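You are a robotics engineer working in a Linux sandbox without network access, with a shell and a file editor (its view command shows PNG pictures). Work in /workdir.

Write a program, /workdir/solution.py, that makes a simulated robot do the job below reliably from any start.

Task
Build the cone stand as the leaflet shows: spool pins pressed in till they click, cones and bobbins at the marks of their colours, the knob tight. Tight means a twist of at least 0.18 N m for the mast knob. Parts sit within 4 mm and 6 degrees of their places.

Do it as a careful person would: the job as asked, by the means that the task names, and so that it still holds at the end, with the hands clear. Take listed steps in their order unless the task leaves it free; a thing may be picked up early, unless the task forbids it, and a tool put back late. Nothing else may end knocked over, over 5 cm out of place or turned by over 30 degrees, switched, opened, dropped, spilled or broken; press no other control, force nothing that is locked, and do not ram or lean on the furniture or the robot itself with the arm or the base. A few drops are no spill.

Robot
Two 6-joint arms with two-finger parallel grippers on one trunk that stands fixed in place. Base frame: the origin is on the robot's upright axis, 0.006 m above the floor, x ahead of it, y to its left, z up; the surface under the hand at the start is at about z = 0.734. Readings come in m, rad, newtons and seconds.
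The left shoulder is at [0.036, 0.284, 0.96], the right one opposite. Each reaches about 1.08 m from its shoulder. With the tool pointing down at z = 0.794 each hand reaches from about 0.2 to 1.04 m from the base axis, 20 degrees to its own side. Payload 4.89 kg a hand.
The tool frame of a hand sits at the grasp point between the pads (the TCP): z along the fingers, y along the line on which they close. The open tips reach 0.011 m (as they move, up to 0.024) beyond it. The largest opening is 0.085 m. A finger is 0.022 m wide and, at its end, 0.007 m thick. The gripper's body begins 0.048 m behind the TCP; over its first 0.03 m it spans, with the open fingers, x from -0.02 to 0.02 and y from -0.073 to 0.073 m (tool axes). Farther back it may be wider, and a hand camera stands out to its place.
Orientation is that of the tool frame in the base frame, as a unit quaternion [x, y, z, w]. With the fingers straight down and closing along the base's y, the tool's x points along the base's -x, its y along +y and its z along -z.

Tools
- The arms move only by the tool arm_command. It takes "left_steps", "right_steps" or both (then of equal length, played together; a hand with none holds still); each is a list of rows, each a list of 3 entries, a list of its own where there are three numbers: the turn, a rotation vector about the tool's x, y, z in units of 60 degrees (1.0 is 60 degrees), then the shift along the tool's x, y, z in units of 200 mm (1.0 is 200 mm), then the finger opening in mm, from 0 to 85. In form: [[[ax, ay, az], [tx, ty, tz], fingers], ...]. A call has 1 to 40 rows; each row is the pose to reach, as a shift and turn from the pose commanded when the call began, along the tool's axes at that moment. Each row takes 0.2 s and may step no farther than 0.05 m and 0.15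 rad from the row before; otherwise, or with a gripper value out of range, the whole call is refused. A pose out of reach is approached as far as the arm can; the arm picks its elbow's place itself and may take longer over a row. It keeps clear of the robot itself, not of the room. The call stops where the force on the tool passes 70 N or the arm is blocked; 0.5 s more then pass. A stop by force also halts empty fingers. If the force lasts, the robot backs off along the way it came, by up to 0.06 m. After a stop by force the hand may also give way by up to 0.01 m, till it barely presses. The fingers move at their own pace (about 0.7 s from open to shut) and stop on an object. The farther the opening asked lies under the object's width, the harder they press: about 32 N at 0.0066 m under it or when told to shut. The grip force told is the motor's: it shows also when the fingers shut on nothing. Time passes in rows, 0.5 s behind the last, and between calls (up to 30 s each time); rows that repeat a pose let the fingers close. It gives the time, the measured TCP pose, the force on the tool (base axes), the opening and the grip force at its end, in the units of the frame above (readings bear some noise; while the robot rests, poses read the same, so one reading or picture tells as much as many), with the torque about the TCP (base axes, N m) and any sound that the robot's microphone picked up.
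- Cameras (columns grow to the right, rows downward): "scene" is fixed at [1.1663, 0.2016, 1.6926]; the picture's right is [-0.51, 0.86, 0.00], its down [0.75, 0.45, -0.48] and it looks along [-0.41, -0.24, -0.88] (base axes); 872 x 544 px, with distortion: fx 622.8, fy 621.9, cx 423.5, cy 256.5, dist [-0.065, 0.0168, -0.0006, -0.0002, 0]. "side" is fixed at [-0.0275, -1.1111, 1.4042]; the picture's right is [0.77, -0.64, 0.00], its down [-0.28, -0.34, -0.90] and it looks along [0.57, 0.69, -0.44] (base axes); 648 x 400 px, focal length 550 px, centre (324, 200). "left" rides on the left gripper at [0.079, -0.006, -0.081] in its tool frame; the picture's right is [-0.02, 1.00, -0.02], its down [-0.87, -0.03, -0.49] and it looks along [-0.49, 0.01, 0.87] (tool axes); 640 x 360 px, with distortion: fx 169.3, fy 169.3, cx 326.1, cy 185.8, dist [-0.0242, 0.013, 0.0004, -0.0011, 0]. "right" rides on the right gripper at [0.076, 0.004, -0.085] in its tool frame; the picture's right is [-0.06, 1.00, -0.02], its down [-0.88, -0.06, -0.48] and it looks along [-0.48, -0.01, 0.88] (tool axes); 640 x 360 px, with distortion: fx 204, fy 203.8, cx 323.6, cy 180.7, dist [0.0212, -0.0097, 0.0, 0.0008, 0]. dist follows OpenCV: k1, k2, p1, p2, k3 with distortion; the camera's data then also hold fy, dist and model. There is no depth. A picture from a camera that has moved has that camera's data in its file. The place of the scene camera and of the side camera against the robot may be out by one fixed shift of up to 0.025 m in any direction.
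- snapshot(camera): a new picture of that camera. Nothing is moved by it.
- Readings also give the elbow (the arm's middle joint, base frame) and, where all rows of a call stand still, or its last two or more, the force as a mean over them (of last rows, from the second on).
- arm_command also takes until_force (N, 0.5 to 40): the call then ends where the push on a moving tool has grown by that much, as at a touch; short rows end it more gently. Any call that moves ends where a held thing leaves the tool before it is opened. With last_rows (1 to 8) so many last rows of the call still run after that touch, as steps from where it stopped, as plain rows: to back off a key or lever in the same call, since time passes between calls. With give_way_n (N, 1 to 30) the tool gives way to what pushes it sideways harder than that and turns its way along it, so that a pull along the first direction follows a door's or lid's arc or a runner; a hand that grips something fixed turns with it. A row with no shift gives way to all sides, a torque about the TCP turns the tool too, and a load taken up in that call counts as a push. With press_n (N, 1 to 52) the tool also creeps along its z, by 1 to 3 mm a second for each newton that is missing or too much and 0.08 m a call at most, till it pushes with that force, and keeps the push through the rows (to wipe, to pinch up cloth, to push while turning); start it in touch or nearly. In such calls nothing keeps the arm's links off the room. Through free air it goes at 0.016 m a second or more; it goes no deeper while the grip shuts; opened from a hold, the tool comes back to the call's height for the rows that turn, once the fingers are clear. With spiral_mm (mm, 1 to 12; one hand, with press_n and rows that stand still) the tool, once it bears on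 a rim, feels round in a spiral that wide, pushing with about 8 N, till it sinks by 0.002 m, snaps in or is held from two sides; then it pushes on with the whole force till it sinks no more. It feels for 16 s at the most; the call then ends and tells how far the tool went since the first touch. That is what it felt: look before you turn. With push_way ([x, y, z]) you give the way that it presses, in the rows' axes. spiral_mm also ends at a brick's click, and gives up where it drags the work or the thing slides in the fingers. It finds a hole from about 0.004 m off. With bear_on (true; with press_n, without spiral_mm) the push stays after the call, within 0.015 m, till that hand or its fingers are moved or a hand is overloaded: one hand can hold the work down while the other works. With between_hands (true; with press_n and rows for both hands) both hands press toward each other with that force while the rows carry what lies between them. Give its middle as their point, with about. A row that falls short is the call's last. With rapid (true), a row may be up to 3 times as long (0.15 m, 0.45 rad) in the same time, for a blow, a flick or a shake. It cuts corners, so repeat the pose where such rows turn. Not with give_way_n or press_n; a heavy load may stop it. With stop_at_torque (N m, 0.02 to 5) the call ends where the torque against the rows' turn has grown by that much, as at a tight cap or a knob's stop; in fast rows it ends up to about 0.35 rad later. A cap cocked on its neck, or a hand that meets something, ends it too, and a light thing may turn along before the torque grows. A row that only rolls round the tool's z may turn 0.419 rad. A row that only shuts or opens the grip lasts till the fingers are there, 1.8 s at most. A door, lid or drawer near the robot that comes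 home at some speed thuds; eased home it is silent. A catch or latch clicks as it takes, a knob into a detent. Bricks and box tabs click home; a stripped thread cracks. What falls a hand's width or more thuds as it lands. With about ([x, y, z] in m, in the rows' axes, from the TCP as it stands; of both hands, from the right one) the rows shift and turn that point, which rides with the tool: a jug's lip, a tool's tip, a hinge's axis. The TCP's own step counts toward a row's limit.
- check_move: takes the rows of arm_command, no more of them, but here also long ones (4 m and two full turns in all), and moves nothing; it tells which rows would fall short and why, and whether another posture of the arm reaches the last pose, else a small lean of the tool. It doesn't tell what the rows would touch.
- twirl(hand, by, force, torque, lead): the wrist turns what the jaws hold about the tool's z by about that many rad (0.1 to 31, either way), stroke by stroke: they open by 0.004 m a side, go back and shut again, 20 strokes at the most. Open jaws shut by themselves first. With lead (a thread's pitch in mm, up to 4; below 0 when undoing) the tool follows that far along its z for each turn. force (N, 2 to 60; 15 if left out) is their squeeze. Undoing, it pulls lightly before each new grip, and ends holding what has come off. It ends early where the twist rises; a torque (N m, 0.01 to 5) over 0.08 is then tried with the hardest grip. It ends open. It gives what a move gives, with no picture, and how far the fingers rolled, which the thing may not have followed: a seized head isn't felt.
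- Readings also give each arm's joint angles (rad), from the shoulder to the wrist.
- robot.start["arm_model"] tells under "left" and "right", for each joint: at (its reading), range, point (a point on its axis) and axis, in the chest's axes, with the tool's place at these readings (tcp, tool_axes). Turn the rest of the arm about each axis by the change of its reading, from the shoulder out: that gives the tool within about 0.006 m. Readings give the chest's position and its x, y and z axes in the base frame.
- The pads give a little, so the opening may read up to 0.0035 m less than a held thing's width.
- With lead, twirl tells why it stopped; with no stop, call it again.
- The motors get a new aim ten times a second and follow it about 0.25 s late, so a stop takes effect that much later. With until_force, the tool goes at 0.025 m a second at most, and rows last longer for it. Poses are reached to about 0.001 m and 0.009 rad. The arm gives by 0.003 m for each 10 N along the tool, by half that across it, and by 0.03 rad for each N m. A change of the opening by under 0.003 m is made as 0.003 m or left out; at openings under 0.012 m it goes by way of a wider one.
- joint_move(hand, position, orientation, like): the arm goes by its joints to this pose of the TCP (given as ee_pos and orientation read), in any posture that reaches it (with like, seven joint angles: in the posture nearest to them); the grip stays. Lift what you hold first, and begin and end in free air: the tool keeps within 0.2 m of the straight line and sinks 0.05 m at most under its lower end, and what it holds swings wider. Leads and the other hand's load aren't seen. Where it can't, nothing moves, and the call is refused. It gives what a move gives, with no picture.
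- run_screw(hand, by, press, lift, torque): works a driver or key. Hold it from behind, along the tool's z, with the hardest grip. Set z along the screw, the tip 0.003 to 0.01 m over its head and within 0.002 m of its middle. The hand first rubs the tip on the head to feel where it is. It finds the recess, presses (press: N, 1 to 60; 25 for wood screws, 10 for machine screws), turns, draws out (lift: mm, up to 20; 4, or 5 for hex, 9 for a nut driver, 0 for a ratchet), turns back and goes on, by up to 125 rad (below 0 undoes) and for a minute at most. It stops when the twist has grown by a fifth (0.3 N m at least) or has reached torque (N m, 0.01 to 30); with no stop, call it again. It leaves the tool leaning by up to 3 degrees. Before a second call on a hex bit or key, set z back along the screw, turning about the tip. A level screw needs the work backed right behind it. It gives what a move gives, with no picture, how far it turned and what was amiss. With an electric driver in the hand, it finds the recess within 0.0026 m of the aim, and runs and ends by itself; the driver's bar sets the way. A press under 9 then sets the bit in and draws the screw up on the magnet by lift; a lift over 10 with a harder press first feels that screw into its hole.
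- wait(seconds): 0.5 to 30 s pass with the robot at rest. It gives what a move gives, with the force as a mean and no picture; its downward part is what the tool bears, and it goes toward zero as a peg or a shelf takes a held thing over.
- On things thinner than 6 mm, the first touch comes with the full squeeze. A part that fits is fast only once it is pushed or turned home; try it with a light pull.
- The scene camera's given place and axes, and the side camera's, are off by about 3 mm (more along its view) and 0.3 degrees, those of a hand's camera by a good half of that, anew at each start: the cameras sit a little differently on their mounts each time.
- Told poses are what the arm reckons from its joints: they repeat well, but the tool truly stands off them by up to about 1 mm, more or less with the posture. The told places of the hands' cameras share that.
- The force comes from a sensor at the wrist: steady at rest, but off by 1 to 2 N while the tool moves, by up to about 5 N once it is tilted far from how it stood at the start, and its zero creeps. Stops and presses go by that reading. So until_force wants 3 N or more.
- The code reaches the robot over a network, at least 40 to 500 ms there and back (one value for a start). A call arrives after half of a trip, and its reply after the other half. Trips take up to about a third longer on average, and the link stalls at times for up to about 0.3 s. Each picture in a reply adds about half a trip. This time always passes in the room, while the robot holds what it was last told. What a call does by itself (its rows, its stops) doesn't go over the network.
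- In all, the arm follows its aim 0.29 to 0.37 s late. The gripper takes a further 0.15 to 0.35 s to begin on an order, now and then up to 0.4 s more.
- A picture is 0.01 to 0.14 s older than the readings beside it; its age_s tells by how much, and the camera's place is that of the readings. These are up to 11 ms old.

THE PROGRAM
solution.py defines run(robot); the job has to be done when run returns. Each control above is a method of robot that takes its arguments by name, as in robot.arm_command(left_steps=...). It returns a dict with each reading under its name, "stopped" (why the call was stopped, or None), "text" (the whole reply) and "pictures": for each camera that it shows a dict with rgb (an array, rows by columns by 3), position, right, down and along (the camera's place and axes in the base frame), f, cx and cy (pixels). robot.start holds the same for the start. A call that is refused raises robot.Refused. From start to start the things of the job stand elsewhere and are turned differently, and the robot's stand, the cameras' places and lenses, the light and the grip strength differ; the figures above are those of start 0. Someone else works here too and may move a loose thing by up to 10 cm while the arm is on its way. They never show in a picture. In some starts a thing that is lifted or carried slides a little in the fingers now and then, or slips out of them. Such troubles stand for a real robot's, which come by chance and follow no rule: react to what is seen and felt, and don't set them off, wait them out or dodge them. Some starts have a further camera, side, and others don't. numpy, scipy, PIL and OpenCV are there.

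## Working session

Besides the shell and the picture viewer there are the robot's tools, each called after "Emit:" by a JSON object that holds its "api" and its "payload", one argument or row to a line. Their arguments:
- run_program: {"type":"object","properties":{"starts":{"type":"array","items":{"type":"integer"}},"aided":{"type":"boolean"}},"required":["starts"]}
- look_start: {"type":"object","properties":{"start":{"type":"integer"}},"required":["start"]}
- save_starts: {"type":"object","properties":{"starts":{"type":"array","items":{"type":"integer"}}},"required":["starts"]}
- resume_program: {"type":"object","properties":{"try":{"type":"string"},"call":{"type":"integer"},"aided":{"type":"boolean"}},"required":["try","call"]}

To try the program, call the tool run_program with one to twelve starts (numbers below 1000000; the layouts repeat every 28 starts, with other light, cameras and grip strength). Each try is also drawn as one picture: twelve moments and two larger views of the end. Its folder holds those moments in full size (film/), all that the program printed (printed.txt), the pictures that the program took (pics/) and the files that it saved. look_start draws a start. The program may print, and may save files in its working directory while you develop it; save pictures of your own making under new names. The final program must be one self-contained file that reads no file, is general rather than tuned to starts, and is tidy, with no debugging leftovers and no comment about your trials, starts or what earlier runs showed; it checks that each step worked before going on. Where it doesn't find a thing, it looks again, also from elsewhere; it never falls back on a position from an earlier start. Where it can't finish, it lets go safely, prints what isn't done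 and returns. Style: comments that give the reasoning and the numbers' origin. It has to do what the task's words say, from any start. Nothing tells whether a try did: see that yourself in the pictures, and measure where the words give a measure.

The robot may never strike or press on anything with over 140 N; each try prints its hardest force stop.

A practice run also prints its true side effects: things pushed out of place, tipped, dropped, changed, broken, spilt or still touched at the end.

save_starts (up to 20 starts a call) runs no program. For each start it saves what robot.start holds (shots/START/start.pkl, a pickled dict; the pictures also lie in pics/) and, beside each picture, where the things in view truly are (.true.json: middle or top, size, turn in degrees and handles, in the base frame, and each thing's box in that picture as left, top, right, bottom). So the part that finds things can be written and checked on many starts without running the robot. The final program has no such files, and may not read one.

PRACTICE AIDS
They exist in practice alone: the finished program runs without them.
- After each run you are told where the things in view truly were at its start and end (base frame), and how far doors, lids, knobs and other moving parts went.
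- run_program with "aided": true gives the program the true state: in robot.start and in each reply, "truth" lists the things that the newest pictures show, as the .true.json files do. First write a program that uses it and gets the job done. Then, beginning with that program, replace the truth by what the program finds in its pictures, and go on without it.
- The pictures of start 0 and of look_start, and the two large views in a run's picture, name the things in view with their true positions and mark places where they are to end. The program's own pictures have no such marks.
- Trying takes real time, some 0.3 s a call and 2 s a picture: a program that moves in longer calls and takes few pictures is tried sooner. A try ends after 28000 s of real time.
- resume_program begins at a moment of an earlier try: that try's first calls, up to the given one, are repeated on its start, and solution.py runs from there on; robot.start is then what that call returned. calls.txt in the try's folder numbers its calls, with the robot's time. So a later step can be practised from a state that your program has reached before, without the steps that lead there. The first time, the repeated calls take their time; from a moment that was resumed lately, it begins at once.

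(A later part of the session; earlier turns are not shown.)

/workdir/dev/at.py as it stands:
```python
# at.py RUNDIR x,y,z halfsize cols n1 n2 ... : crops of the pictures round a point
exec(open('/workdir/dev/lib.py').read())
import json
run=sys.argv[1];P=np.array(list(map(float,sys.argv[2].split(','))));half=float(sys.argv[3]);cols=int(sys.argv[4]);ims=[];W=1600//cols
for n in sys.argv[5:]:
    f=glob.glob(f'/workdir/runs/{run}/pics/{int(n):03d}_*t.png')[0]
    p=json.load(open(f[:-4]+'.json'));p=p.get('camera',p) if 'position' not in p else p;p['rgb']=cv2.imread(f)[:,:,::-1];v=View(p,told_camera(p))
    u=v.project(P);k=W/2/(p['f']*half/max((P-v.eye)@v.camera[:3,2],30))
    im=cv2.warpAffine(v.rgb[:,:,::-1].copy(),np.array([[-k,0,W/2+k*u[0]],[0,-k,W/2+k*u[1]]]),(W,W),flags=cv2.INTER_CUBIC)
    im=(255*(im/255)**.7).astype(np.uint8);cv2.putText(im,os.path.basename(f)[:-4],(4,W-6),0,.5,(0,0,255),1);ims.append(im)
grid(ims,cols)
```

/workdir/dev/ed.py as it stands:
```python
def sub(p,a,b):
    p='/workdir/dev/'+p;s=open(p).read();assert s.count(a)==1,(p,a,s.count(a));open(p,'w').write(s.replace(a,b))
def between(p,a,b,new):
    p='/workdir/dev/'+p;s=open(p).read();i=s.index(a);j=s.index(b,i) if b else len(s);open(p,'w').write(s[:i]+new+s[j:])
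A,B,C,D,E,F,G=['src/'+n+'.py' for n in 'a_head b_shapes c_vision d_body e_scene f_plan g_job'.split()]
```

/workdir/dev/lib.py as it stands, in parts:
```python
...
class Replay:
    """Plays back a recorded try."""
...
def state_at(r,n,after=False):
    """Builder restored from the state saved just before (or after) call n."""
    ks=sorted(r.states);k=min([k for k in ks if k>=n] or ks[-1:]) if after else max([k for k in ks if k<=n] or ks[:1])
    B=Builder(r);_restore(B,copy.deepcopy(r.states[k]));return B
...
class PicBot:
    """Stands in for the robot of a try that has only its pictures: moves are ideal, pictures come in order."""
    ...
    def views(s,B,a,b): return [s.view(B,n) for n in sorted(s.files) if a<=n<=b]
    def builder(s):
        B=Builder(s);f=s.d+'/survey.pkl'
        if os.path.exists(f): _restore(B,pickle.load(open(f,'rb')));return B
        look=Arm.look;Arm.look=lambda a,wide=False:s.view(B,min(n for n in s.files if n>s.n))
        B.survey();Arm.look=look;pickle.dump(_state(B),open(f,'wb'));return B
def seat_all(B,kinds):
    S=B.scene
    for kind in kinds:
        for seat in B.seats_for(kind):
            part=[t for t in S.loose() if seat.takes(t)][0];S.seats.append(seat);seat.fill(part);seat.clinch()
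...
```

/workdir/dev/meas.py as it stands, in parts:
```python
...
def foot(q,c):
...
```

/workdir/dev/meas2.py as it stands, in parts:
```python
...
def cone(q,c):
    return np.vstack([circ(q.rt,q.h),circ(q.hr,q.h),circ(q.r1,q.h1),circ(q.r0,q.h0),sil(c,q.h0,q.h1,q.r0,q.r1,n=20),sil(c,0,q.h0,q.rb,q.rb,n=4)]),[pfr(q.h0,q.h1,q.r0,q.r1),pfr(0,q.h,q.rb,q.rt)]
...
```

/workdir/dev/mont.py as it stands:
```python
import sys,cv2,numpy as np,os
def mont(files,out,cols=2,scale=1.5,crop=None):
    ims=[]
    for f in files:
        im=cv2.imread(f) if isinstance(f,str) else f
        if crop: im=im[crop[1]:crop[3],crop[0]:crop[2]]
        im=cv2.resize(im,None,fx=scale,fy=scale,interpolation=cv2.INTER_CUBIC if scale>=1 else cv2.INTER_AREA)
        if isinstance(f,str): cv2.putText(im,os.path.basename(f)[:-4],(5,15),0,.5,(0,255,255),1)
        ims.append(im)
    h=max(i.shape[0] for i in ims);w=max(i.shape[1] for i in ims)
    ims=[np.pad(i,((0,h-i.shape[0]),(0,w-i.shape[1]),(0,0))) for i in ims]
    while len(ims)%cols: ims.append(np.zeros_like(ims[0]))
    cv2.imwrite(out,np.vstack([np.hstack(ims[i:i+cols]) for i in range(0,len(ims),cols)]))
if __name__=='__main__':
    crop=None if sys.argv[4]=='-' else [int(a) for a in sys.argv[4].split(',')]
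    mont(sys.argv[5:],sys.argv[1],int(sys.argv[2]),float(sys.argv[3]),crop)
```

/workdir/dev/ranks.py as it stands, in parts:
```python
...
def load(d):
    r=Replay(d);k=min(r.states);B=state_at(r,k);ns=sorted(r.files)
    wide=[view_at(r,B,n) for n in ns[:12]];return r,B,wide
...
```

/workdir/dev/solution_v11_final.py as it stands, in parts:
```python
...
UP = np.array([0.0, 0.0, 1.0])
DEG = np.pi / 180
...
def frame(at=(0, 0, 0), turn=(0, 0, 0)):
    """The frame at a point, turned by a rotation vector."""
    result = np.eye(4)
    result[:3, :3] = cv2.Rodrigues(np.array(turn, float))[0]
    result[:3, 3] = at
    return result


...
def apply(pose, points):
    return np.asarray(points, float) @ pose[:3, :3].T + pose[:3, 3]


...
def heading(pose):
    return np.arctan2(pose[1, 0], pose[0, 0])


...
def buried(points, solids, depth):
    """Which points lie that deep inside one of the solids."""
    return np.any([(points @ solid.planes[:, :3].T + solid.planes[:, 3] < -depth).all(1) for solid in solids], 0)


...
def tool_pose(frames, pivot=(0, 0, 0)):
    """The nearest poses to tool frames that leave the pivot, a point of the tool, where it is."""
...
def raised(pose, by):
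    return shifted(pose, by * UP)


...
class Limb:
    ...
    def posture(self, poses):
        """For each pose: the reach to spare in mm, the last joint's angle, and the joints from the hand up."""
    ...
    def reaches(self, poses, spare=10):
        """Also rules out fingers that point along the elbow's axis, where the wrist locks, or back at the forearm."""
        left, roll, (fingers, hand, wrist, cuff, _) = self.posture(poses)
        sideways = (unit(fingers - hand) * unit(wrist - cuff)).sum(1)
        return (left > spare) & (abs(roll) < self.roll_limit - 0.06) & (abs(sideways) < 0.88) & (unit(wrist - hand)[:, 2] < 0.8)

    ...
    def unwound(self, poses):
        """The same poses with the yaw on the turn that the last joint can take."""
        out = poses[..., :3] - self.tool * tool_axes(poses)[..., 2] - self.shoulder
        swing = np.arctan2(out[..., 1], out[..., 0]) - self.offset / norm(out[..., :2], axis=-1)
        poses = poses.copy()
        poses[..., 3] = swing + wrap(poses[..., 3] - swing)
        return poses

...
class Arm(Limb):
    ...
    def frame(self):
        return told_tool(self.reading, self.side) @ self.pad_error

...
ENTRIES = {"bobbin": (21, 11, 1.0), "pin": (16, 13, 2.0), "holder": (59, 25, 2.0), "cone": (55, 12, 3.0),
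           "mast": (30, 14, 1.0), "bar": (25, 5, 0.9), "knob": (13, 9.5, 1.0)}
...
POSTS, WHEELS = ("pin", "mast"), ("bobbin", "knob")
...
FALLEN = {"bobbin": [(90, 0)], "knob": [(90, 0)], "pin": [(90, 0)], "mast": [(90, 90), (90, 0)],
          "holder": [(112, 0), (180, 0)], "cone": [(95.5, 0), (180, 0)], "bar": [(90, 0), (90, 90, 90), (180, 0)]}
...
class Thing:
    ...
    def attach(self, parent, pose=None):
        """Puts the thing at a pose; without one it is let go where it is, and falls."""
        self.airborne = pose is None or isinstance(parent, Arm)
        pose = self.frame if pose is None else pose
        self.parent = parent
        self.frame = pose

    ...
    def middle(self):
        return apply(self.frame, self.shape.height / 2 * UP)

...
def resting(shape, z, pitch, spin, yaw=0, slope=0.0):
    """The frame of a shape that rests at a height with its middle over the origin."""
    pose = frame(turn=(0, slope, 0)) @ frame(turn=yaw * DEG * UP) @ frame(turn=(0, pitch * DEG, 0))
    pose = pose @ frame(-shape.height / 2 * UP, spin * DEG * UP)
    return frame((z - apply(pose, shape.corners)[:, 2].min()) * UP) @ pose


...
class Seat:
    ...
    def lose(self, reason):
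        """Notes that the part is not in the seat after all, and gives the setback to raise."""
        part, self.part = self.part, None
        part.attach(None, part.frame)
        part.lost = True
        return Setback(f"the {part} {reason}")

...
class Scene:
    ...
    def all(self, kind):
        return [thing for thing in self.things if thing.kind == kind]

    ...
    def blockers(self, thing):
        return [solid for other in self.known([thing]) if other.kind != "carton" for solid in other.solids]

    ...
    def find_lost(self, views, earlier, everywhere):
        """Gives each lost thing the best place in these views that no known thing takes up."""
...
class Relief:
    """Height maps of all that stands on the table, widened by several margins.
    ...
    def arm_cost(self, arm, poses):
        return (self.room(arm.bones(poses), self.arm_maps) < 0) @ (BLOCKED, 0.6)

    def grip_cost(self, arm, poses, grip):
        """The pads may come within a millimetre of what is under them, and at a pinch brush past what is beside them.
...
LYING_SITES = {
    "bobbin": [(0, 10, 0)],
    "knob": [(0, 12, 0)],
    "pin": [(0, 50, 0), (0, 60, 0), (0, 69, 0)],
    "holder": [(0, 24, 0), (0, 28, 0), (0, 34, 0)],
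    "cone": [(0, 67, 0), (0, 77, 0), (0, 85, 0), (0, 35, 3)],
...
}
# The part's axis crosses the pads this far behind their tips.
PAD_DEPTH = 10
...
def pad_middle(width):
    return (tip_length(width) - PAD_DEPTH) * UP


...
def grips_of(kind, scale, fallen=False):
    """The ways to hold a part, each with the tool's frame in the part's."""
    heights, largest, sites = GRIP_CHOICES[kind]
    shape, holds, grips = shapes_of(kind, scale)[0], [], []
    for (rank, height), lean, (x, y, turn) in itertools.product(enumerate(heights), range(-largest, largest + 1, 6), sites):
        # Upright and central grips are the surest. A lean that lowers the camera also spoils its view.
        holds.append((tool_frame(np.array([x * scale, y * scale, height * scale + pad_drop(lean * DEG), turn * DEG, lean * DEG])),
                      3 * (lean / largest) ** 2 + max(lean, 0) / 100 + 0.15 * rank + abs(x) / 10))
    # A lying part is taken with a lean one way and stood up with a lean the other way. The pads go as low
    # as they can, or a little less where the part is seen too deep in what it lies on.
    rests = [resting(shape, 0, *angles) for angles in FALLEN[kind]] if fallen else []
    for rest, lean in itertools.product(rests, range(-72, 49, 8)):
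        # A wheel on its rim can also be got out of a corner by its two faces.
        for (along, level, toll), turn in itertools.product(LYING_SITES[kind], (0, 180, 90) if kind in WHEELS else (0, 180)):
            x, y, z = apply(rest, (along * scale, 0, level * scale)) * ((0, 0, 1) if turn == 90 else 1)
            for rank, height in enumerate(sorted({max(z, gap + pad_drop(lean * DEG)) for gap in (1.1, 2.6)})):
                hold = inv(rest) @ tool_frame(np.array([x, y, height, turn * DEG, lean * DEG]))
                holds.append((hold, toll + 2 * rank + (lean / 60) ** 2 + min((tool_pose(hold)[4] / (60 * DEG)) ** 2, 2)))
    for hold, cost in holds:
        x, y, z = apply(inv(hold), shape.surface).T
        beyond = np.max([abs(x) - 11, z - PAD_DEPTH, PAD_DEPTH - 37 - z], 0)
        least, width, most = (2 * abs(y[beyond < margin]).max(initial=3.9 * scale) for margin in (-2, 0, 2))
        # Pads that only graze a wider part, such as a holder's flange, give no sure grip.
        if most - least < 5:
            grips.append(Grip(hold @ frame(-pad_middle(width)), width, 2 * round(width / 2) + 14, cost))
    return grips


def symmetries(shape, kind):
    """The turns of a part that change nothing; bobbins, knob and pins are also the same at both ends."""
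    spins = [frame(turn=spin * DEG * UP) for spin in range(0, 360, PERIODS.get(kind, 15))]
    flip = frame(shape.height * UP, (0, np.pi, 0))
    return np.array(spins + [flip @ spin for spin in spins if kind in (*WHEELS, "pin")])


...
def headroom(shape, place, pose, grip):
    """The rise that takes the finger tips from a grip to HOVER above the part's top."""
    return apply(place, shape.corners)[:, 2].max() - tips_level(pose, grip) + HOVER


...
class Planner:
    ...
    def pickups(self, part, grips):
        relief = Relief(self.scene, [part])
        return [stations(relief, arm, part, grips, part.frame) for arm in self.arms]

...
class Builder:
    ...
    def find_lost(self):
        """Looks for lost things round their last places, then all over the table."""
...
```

```bash
cd /workdir; cat > /tmp/c254.py <<'E'
import warnings;warnings.simplefilter('ignore')
exec(open('/workdir/dev/lib.py').read())
def case254():
    r=PicBot('036_start254');B=r.builder();S=B.scene
    seat_all(B,['bobbin','pin','holder','cone'])
    seat=[s for s in S.seats if s.colour=='green'][0];t=seat.part;seat.lose('x');t.airborne=True
    f='/workdir/runs/036_start254/cone.pkl'
    if not os.path.exists(f):
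        S.find_lost(r.views(B,988,1011),S.earlier_views,True);pickle.dump(t.frame,open(f,'wb'))
    t.attach(None,pickle.load(open(f,'rb')));t.lost=False
    return B,S,t,seat
if __name__=='__main__':
    B,S,t,seat=case254()
    print(S.scale,S.table,t.middle,t.frame[:3,2],S.all('leaflet')[0].frame[:3,3],heading(S.all('leaflet')[0].frame)/DEG)
    grips=grips_of('cone',S.scale,True);R=Relief(S,[t]);places=t.frame@symmetries(t.shape,'cone')
    for arm in B.arms:
      for g in grips:
        fr=places@g.frame;askew=np.where(fr[:,2,2]<-.2,abs(fr[:,2,1]),1)
        P=arm.unwound(tool_pose(fr[askew<np.clip(askew.min()+.02,.2,.35)],pad_middle(g.width)))
        for p in P[:1]:
            rise=headroom(t.shape,t.frame,p,g);p=p[None];sp=arm.posture(p)[0][0]
            if sp>-25: print(arm.side,p[0,:3].round(),(p[0,3:]/DEG).round(),'spare %.0f %.0f'%(sp,arm.posture(raised(p,rise))[0][0]),arm.reaches(p),R.grip_cost(arm,p,g),R.arm_cost(arm,p),'%.1f'%g.cost)
E
time python /tmp/c254.py | head -60
```

```text
0.9282299497296798 734.9330673885848 [970.35  81.93 757.42] [ 0.31  0.95 -0.1 ] [1068.52  106.9   735.12] -0.34650952570171845
right [963.  59. 762.] [-108.  -72.] spare -11 2 [False] [210.1] [100.6] 6.4
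right [972.  87. 761.] [-108.  -64.] spare -15 -4 [False] [210.1] [100.6] 3.1
right [975.  96. 760.] [-108.  -64.] spare -21 -10 [False] [210.1] [100.6] 3.1
right [963.  60. 763.] [-108.  -64.] spare 5 15 [False] [210.1] [100.6] 6.1
right [972.  88. 762.] [-108.  -56.] spare -9 -2 [False] [210.1] [100.6] 2.9
right [975.  96. 762.] [-108.  -56.] spare -16 -8 [False] [208.9] [100.6] 2.9
right [977. 103. 761.] [-108.  -56.] spare -21 -13 [False] [208.9] [100.6] 2.9
right [963.  61. 765.] [-108.  -56.] spare 10 17 [ True] [210.1] [100.6] 5.9
right [973.  89. 764.] [-108.  -48.] spare -12 -8 [False] [208.9] [100.6] 2.6
right [975.  97. 763.] [-108.  -48.] spare -18 -14 [False] [208.9] [100.6] 2.6
right [978. 104. 762.] [-108.  -48.] spare -23 -19 [False] [208.9] [100.6] 2.6
right [964.  61. 766.] [-108.  -48.] spare 7 11 [False] [210.1] [100.6] 5.6
right [973.  90. 765.] [-108.  -40.] spare -21 -20 [False] [208.9] [100.6] 2.4
right [964.  62. 767.] [-108.  -40.] spare -2 -1 [False] [102.1] [100.6] 5.4
right [964.  63. 768.] [-108.  -32.] spare -16 -17 [False] [2.1] [0.6] 5.3
right [964.  63. 768.] [72. 32.] spare -16 -17 [False] [2.1] [0.6] 5.3
right [973.  90. 765.] [72. 40.] spare -21 -20 [False] [100.9] [100.6] 2.4
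right [964.  62. 767.] [72. 40.] spare -2 -1 [False] [102.1] [100.6] 5.4
right [973.  89. 764.] [72. 48.] spare -12 -8 [False] [210.1] [100.6] 2.6
right [975.  97. 763.] [72. 48.] spare -18 -14 [False] [210.1] [100.6] 2.6
right [978. 104. 762.] [72. 48.] spare -23 -19 [False] [210.1] [100.6] 2.6
right [964.  61. 766.] [72. 48.] spare 7 11 [False] [210.1] [100.6] 5.6
right [965.  64. 768.] [72. 28.] spare -24 -26 [False] [1.5] [0.] 5.9
right [965.  64. 768.] [72. 28.] spare -24 -26 [False] [1.5] [0.] 5.9
right [964.  63. 767.] [72. 36.] spare -8 -8 [False] [2.1] [0.6] 5.6
right [964.  63. 767.] [72. 36.] spare -8 -8 [False] [2.1] [0.6] 5.6
right [973.  89. 764.] [72. 44.] spare -15 -13 [False] [208.9] [100.6] 2.4
right [973.  89. 764.] [72. 44.] spare -15 -13 [False] [208.9] [100.6] 2.4
right [975.  98. 763.] [72. 44.] spare -22 -19 [False] [208.9] [100.6] 2.4
right [975.  98. 763.] [72. 44.] spare -22 -19 [False] [208.9] [100.6] 2.4
right [977. 101. 763.] [72. 44.] spare -24 -21 [False] [208.9] [100.6] 4.4
right [977. 101. 763.] [72. 44.] spare -24 -21 [False] [208.9] [100.6] 4.4
right [964.  62. 766.] [72. 44.] spare 4 7 [False] [102.1] [100.6] 5.4
right [964.  62. 766.] [72. 44.] spare 4 7 [False] [102.1] [100.6] 5.4
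right [972.  88. 763.] [72. 52.] spare -10 -4 [False] [210.1] [100.6] 2.3
right [972.  88. 763.] [72. 52.] spare -10 -4 [False] [210.1] [100.6] 2.3
right [975.  97. 762.] [72. 52.] spare -16 -10 [False] [210.1] [100.6] 2.3
right [975.  97. 762.] [72. 52.] spare -16 -10 [False] [210.1] [100.6] 2.3
right [977. 102. 762.] [72. 52.] spare -20 -14 [False] [210.1] [100.6] 2.3
right [976. 101. 762.] [72. 52.] spare -19 -13 [False] [210.1] [100.6] 4.3
right [977. 102. 762.] [72. 52.] spare -20 -14 [False] [210.1] [100.6] 2.3
right [976. 101. 762.] [72. 52.] spare -19 -13 [False] [210.1] [100.6] 4.3
right [964.  61. 765.] [72. 52.] spare 10 15 [False] [210.1] [100.6] 5.3
right [964.  61. 765.] [72. 52.] spare 10 15 [False] [210.1] [100.6] 5.3
right [972.  88. 761.] [72. 60.] spare -12 -2 [False] [210.1] [100.6] 2.2
right [972.  88. 761.] [72. 60.] spare -12 -2 [False] [210.1] [100.6] 2.2
right [975.  96. 761.] [72. 60.] spare -18 -8 [False] [210.1] [100.6] 2.2
right [975.  96. 761.] [72. 60.] spare -18 -8 [False] [210.1] [100.6] 2.2
right [977. 102. 760.] [72. 60.] spare -22 -13 [False] [210.1] [100.6] 2.2
right [976. 101. 760.] [72. 60.] spare -21 -12 [False] [210.1] [100.6] 4.2
right [977. 102. 760.] [72. 60.] spare -22 -13 [False] [210.1] [100.6] 2.2
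right [976. 101. 760.] [72. 60.] spare -21 -12 [False] [210.1] [100.6] 4.2
right [963.  60. 764.] [72. 60.] spare 8 17 [False] [210.1] [100.6] 5.2
right [963.  60. 764.] [72. 60.] spare 8 17 [False] [210.1] [100.6] 5.2
right [972.  87. 760.] [72. 68.] spare -23 -10 [False] [210.1] [100.6] 2.1
right [972.  87. 760.] [72. 68.] spare -23 -10 [False] [210.1] [100.6] 2.1
right [963.  60. 763.] [72. 68.] spare -3 9 [False] [210.1] [100.6] 5.1
right [963.  60. 763.] [72. 68.] spare -3 9 [False] [210.1] [100.6] 5.1
right [972.  87. 760.] [-108.  -68.] spare -23 -10 [False] [210.1] [100.6] 2.1
real	3m48.627s
user	4m40.912s
sys	0m6.802s
```

```bash
cd /workdir; cat dev/calls.py | head -20; sed -n '1,5p' runs/036_start255/calls.txt | cut -c1-200; python - <<'E'
import glob,os,json,numpy as np
fs=sorted(glob.glob('runs/036_start255/pics/*.json'),key=lambda f:int(os.path.basename(f).split('_')[0]))
print(' '.join('%s:%d,%d,%d'%(os.path.basename(f)[:-5].replace('_right','r').replace('_left','l'),*(np.array(json.load(open(f))['position'])*100)) for f in fs if int(os.path.basename(f).split('_')[0])>330 and 'true' not in f))
E
```

```text
# calls.py RUN first last
exec(open('/workdir/dev/lib.py').read())
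r=Replay(sys.argv[1]);prev=r.start
def step(row): return frame(200*np.array(row[1]),np.array(row[0])*60*DEG)
for n,name,kw,o in r.rec:
    if name=='snapshot': continue
    if int(sys.argv[2])<=n<=int(sys.argv[3]):
        sd='left' if 'left_steps' in kw else 'right';p=tool_pose(told_tool(o,sd));want=tool_pose(told_tool(prev,sd)@step(kw[sd+'_steps'][-1]))
        print(n,len(kw[sd+'_steps']),*[v for k,v in kw.items() if 'steps' not in k],'%.1fs'%(o['time_s']-prev['time_s']),p,'off',(p-want)[:3].round(1),'F',o[sd+'_force'],'w',o[sd+'_gripper_width'],(o['stopped'] or '')[:20],o.get('heard') or '')
    prev=o
1 3.0 s arm_command
2 4.9 s arm_command
3 5.1 s snapshot
4 7.3 s arm_command
5 7.5 s snapshot
332l:76,-8,103 334l:87,10,103 337l:79,30,99 342l:89,-2,104 346l:89,-2,102 348l:58,23,99 355l:90,4,104 359l:90,4,102 361l:81,23,95 366l:75,-5,101 371l:75,-5,98 374l:49,40,110 376l:64,40,110 378l:78,40,110 380l:78,11,110 382l:64,11,110 384l:49,11,110 388r:49,-54,110 390r:64,-54,110 392r:78,-54,110 395r:78,-20,110 397r:64,-20,110 399r:49,-20,110 401r:68,-2,112 403r:83,-6,109 405r:71,11,109 409l:64,40,110 411l:78,40,110 413l:78,11,110 415l:64,11,110 417l:49,11,110 422r:78,-20,110 424r:64,-20,110 427l:49,40,110 429l:64,40,110 432l:78,40,110 434l:78,11,110 436l:64,11,110 438l:49,11,110 441r:49,-54,110 443r:64,-54,110 445r:78,-54,110 447r:78,-20,110 449r:64,-20,110 451r:49,-20,110 455l:90,1,104 463l:77,13,103 465l:82,0,101 467l:90,19,101 469l:64,40,110 471l:78,40,110 473l:78,11,110 475l:64,11,110 477l:49,11,110 480r:78,-20,110 482r:64,-20,110 485r:65,13,97 490r:76,-17,102 494r:76,-17,100 497l:49,40,110 499l:64,40,110 501l:78,40,110 503l:78,11,110 505l:64,11,110 507l:49,11,110 511r:49,-54,110 514r:64,-54,110 516r:78,-54,110 518r:78,-20,110 520r:64,-20,110 522r:49,-20,110 524r:92,-31,110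 531r:94,-3,107 535r:94,-3,111 540l:62,41,91 545l:63,-4,88 554r:67,0,92 560r:91,-1,111 571r:92,-1,110 575r:62,-14,87 580r:82,-6,106 584r:82,-6,107 586r:81,-7,106 923r:85,-12,106 927l:49,40,110 929l:64,40,110 931l:78,40,110 933l:78,11,110 935l:64,11,110 937l:49,11,110 942r:49,-54,110 944r:64,-54,110 946r:78,-54,110 948r:78,-20,110 950r:64,-20,110 952r:49,-20,110
```

View /workdir/runs/036_start255/film.png

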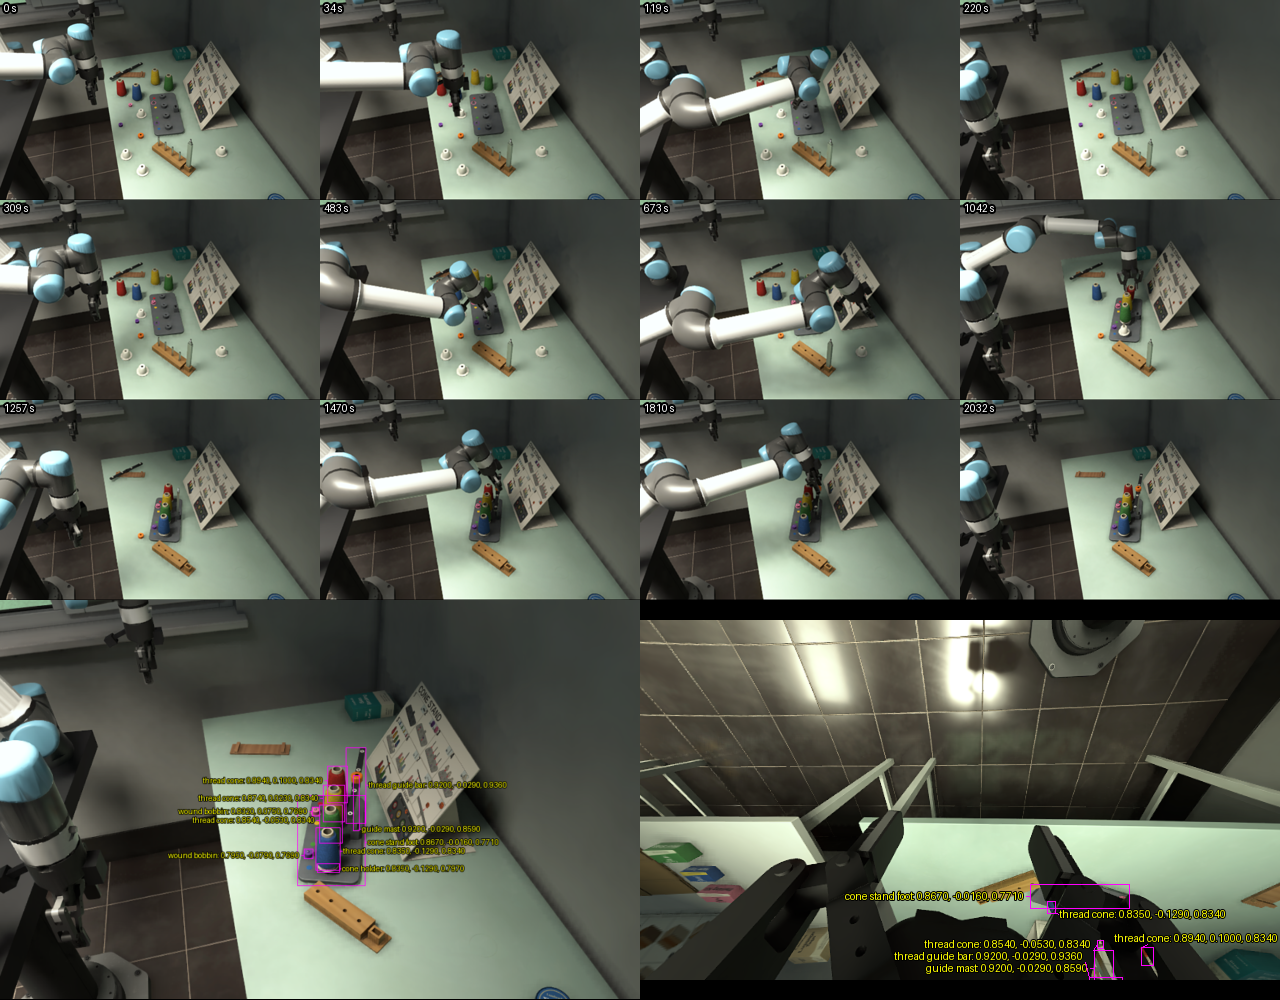

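```bash
cd /workdir; python dev/at.py 036_start255 894,100,830 120 6 332 334 342 346 355 359 366 371 378 380 382 403 455 463 473 485 490 503
```

```text
(no output)
```

View /workdir/v/m.png

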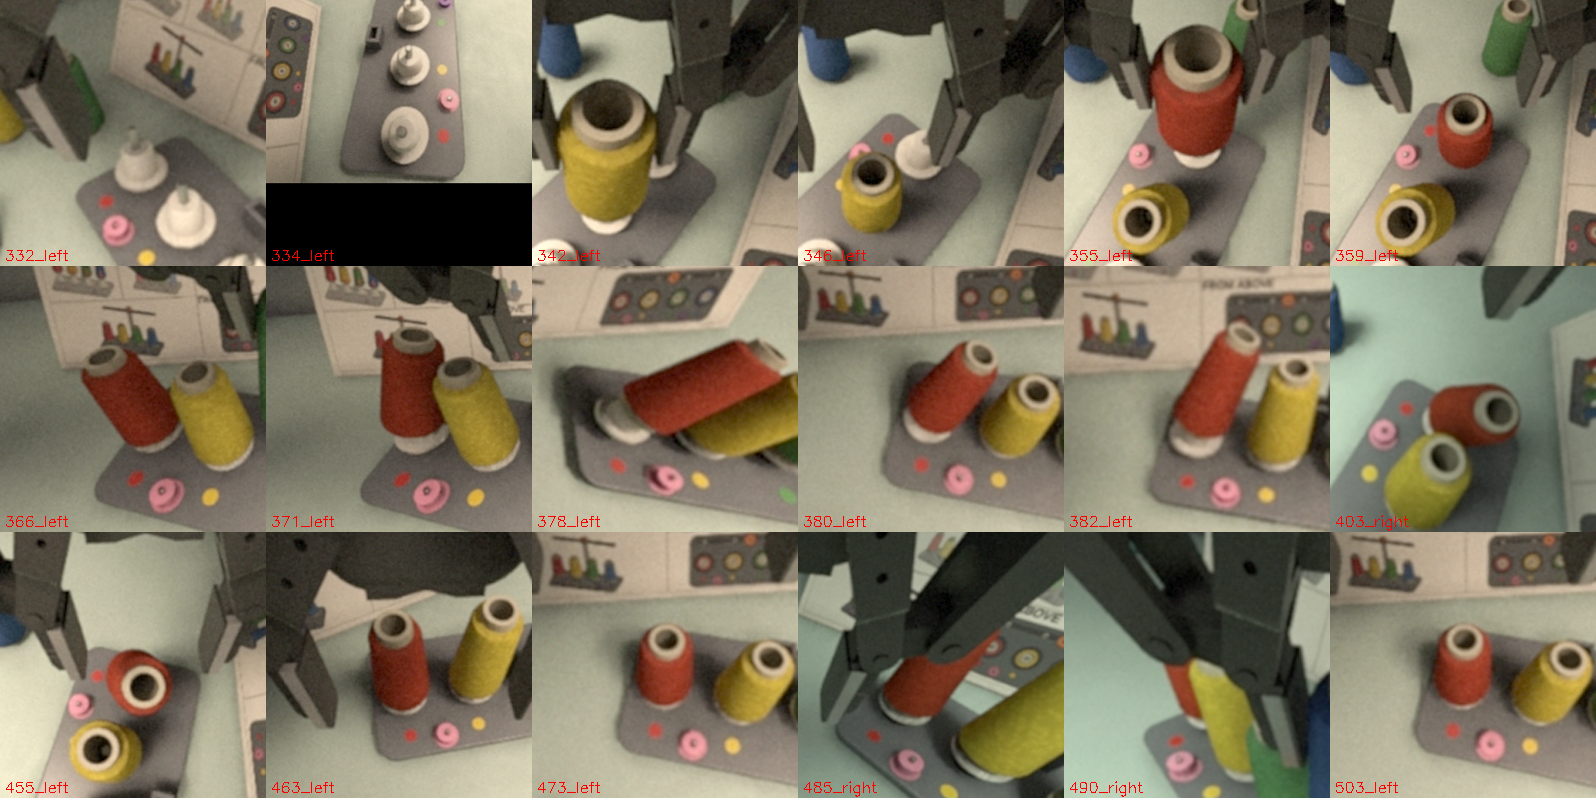

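```bash
cd /workdir; python dev/at.py 036_start255 884,62,800 85 4 359 361 366 371 463 485 531 580
```

```text
(no output)
```

View /workdir/v/m.png

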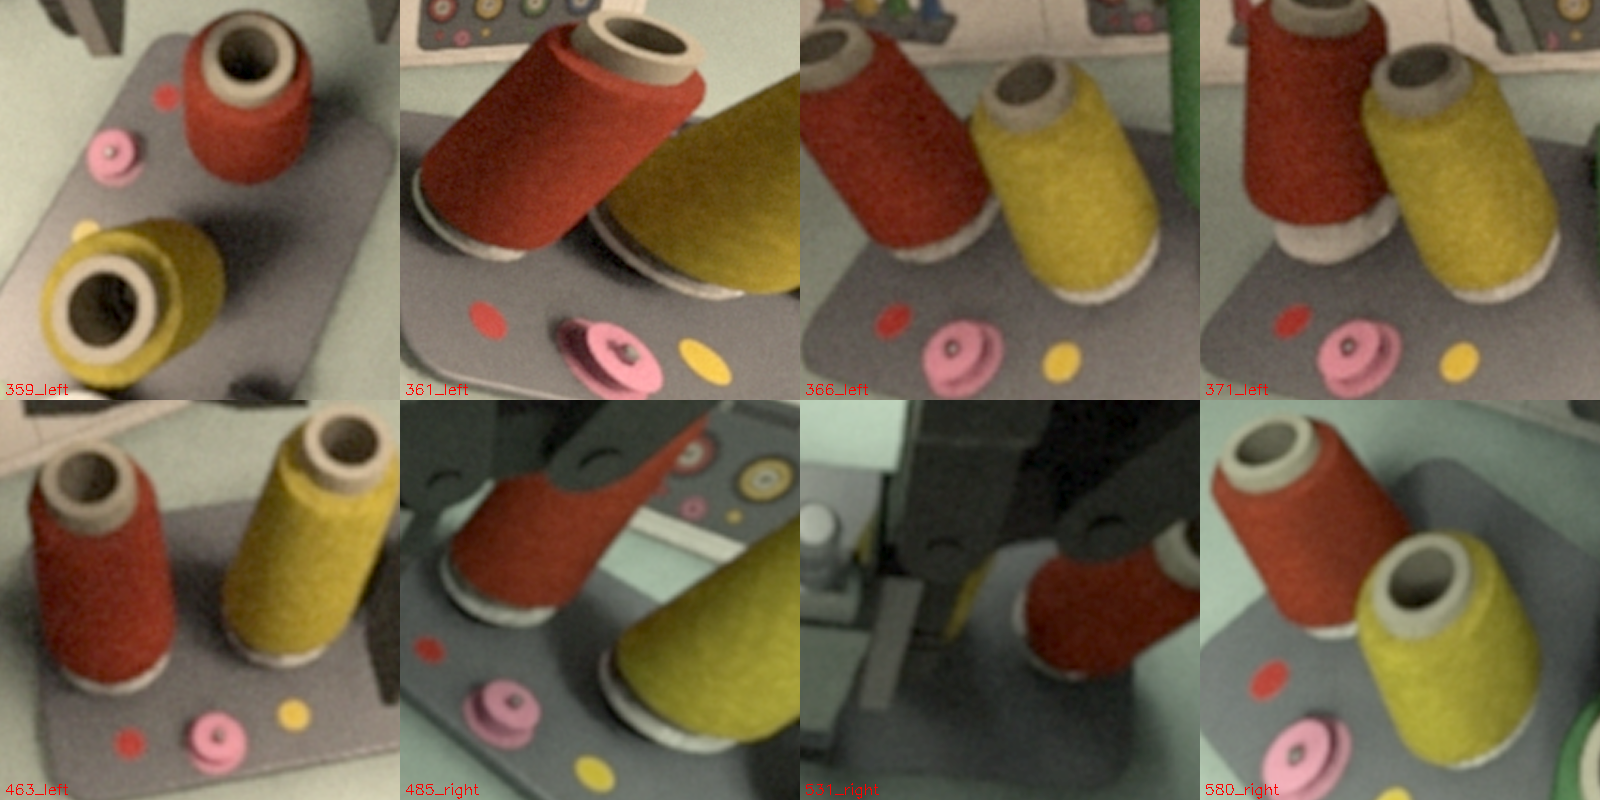

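```bash
cd /workdir; cp /tmp/c254.py dev/c254.py; python - <<'E'
exec(open('/workdir/dev/ed.py').read())
sub(F,'''        # A wheel on its rim can also be got out of a corner by its two faces.
        for (along, level, toll), turn in itertools.product(LYING_SITES[kind], (0, 180, 90) if kind in WHEELS else (0, 180)):
''','''        # A wheel on its rim can also be got out of a corner by its two faces.
        square = itertools.product(LYING_SITES[kind], (0, 180, 90) if kind in WHEELS else (0, 180))
        slanted = [((0, level, 7), turn + side * slant) for level, slant in SLANTS.get(kind, []) for turn in (0, 180) for side in (-1, 1)]
        for (along, level, toll), turn in [*square, *slanted]:
''')
sub(F,'''# The part's axis crosses the pads''','''SLANTS = {"pin": [(37, 45)], "cone": [(62, 33)], "mast": [(90, 45)], "bar": [(6, 45)], "holder": [(26, 30)]}
# The part's axis crosses the pads''')
sub(F,"if most - least < 5:","if most - least < 5 or cost > 7:")
E
cat > /tmp/mc.py <<'E'
__name__='x';exec(open('/workdir/dev/c254.py').read())
B,S,t,seat=case254()
grips=grips_of('cone',S.scale,True);sl=np.array([abs(g.frame[2,1])>.2 for g in grips]);print(len(grips),sl.sum(),sorted({(round(g.width),g.opening) for g,s in zip(grips,sl) if s}))
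pk=B.planner.pickups(t,grips)
for arm,(c,p) in zip(B.arms,pk):
    for i in np.argsort(c)[:8]:
        if c[i]<100: print(arm.side,c[i].round(1),p[i,:3].round(),(p[i,3:]/DEG).round(),round(grips[i].width),round(grips[i].cost,1))
E
time python /tmp/mc.py
```

```text
465 64 [(69, 84), (70, 84), (71, 86), (74, 88), (75, 88), (75, 90), (76, 90), (82, 96), (86, 100), (87, 100), (94, 108), (96, 110)]
left 2.2 [973.  96. 758.] [105. -64.] 74 8.5
left 8.1 [973.  95. 760.] [-75.  40.] 74 8.5
left 8.1 [973.  95. 760.] [105. -40.] 74 8.5
left 8.3 [973.  95. 760.] [-75.  32.] 74 8.6
left 8.3 [973.  95. 760.] [105. -32.] 74 8.6
left 8.4 [973.  96. 759.] [105. -48.] 74 8.4
left 8.4 [973.  96. 759.] [105. -56.] 74 8.4
left 9.6 [973.  96. 759.] [-75.  48.] 74 8.4
real	0m1.501s
user	0m1.621s
sys	0m0.048s
```

```bash
cd /workdir; python - <<'E'
exec(open('/workdir/dev/ed.py').read())
sub(F,'''SLANTS = {"pin": [(37, 45)], "cone": [(62, 33)], "mast": [(90, 45)], "bar": [(6, 45)], "holder": [(26, 30)]}''','''SLANTS = {"pin": [(37, 30),(37,50)], "cone": [(62, 28),(77,33),(95,45)], "mast": [(90, 30),(90,50)], "bar": [(6, 30),(6,50)], "holder": [(28, 30),(28,50)]}''')
sub(F,"if most - least < 5 or cost > 7:","if (most - least < 5 or cost > 40) and width < 71:")
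sub(F,"((0, level, 7), turn","((0, level, 40), turn")
E
cat > /tmp/mc.py <<'E'
__name__='x';exec(open('/workdir/dev/c254.py').read())
from collections import Counter
rng=np.random.default_rng(1)
for kind in sys.argv[1:]:
  tot=Counter()
  for run in ['036_start254','019_start170','020_start180','020_start186','023_start195']:
    B=PicBot(run).builder() if run[:3]=='036' else state_at(Replay(run),0);S=B.scene
    ks=list(ENTRIES);seat_all(B,ks[:ks.index(kind)+1]);seat=S.seats[-2 if kind in('cone','pin','holder') else -1];t=seat.part;seat.lose('x');t.lost=False
    grips=grips_of(kind,S.scale,True)
    def key(g):
        ax=0 if kind=='bar' else 2
        return (round(apply(g.frame,pad_middle(g.width))[2]/S.scale/5)*5 if kind=='cone' else 0,round(np.arcsin(abs(g.frame[ax,1]))/DEG/5)*5) if g.cost>40 else 'sq'
    keys=[key(g) for g in grips];n=0
    while n<14:
        P=frame((*(S.foot.middle[:2]+rng.uniform((-130,-220),(230,260))),0),rng.uniform(0,6.28)*UP)@resting(t.shape,S.table,*FALLEN[kind][0])
        if buried(apply(P,t.shape.surface),S.blockers(t),0).any(): continue
        n+=1;t.attach(None,P);c=np.min([c for c,_ in B.planner.pickups(t,grips)],0);ok={k for k,x in zip(keys,c) if x<100}
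        tot['n']+=1
        if 'sq' in ok: tot['sq']+=1
        else: tot.update(ok);tot['any']+=bool(ok)
  print(kind,len(grips),Counter(keys),dict(tot),flush=True)
E
export OMP_NUM_THREADS=1; time (python /tmp/mc.py cone pin > /tmp/a.txt 2>&1 & python /tmp/mc.py holder mast bar > /tmp/b.txt 2>&1; wait); cat /tmp/a.txt /tmp/b.txt
```

```text
cone 587 Counter({'sq': 329, (85, 0): 112, (60, 0): 64, (75, 0): 64, (90, 0): 16, (60, 30): 2}) {'n': 70, 'sq': 58, 'any': 1, (60, 30): 1, (75, 35): 1}
pin 511 Counter({'sq': 255, (0, 30): 128, (0, 50): 128}) {'n': 70, (0, 30): 7, (0, 50): 7, 'any': 7, 'sq': 54}
holder 589 Counter({'sq': 333, (0, 0): 256}) {'n': 70, (0, 45): 6, 'any': 9, 'sq': 48, (0, 30): 4, (0, 0): 2}
mast 1256 Counter({'sq': 766, (0, 30): 256, (0, 50): 234}) {'n': 70, 'sq': 61, 'any': 7, (0, 50): 7, (0, 30): 6}
bar 1245 Counter({'sq': 630, (0, 30): 256, (0, 50): 231, (0, 0): 128}) {'n': 70, 'sq': 70}
real	5m32.874s
user	8m59.400s
sys	0m1.509s
```

```bash
cd /workdir; python - <<'E'
exec(open('/workdir/dev/ed.py').read())
between(F,'SLANTS = ',"# The part's axis crosses",'SLANTS = {"cone": [(67, 15),(67,25),(80,20),(80,30),(40,20),(94,30),(98,45)]}\n')
sub(F,"width < 71","width < 76")
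sub(F,"2 * round(width / 2) + 14, cost","min(2 * round(width / 2) + 14, 85), cost")
E
sed -i 's/while n<14/while n<16/; s/rng.uniform((-130,-220),(230,260))/rng.uniform((60,-150),(230,260))/; s/default_rng(1)/default_rng(os.getpid())/' /tmp/mc.py
export OMP_NUM_THREADS=1; time (python /tmp/mc.py cone > /tmp/a.txt 2>&1 & python /tmp/mc.py cone > /tmp/b.txt 2>&1; wait); cat /tmp/a.txt /tmp/b.txt
```

```text
cone 1223 Counter({'sq': 329, (85, 0): 224, (65, 0): 128, (80, 0): 128, (65, 15): 64, (40, 0): 64, (80, 20): 60, (40, 20): 52, (65, 25): 48, (95, 30): 48, (80, 30): 46, (90, 0): 32}) {'n': 80, 'sq': 60, (95, 30): 6, (80, 30): 6, (80, 20): 4, 'any': 8, (65, 25): 5, (65, 15): 3, (40, 20): 5}
cone 1223 Counter({'sq': 329, (85, 0): 224, (65, 0): 128, (80, 0): 128, (65, 15): 64, (40, 0): 64, (80, 20): 60, (40, 20): 52, (65, 25): 48, (95, 30): 48, (80, 30): 46, (90, 0): 32}) {'n': 80, 'sq': 64, (95, 30): 2, (80, 30): 4, 'any': 11, (80, 20): 2, (40, 20): 10, (65, 25): 4, (65, 15): 4}
real	3m9.947s
user	6m2.136s
sys	0m0.938s
```

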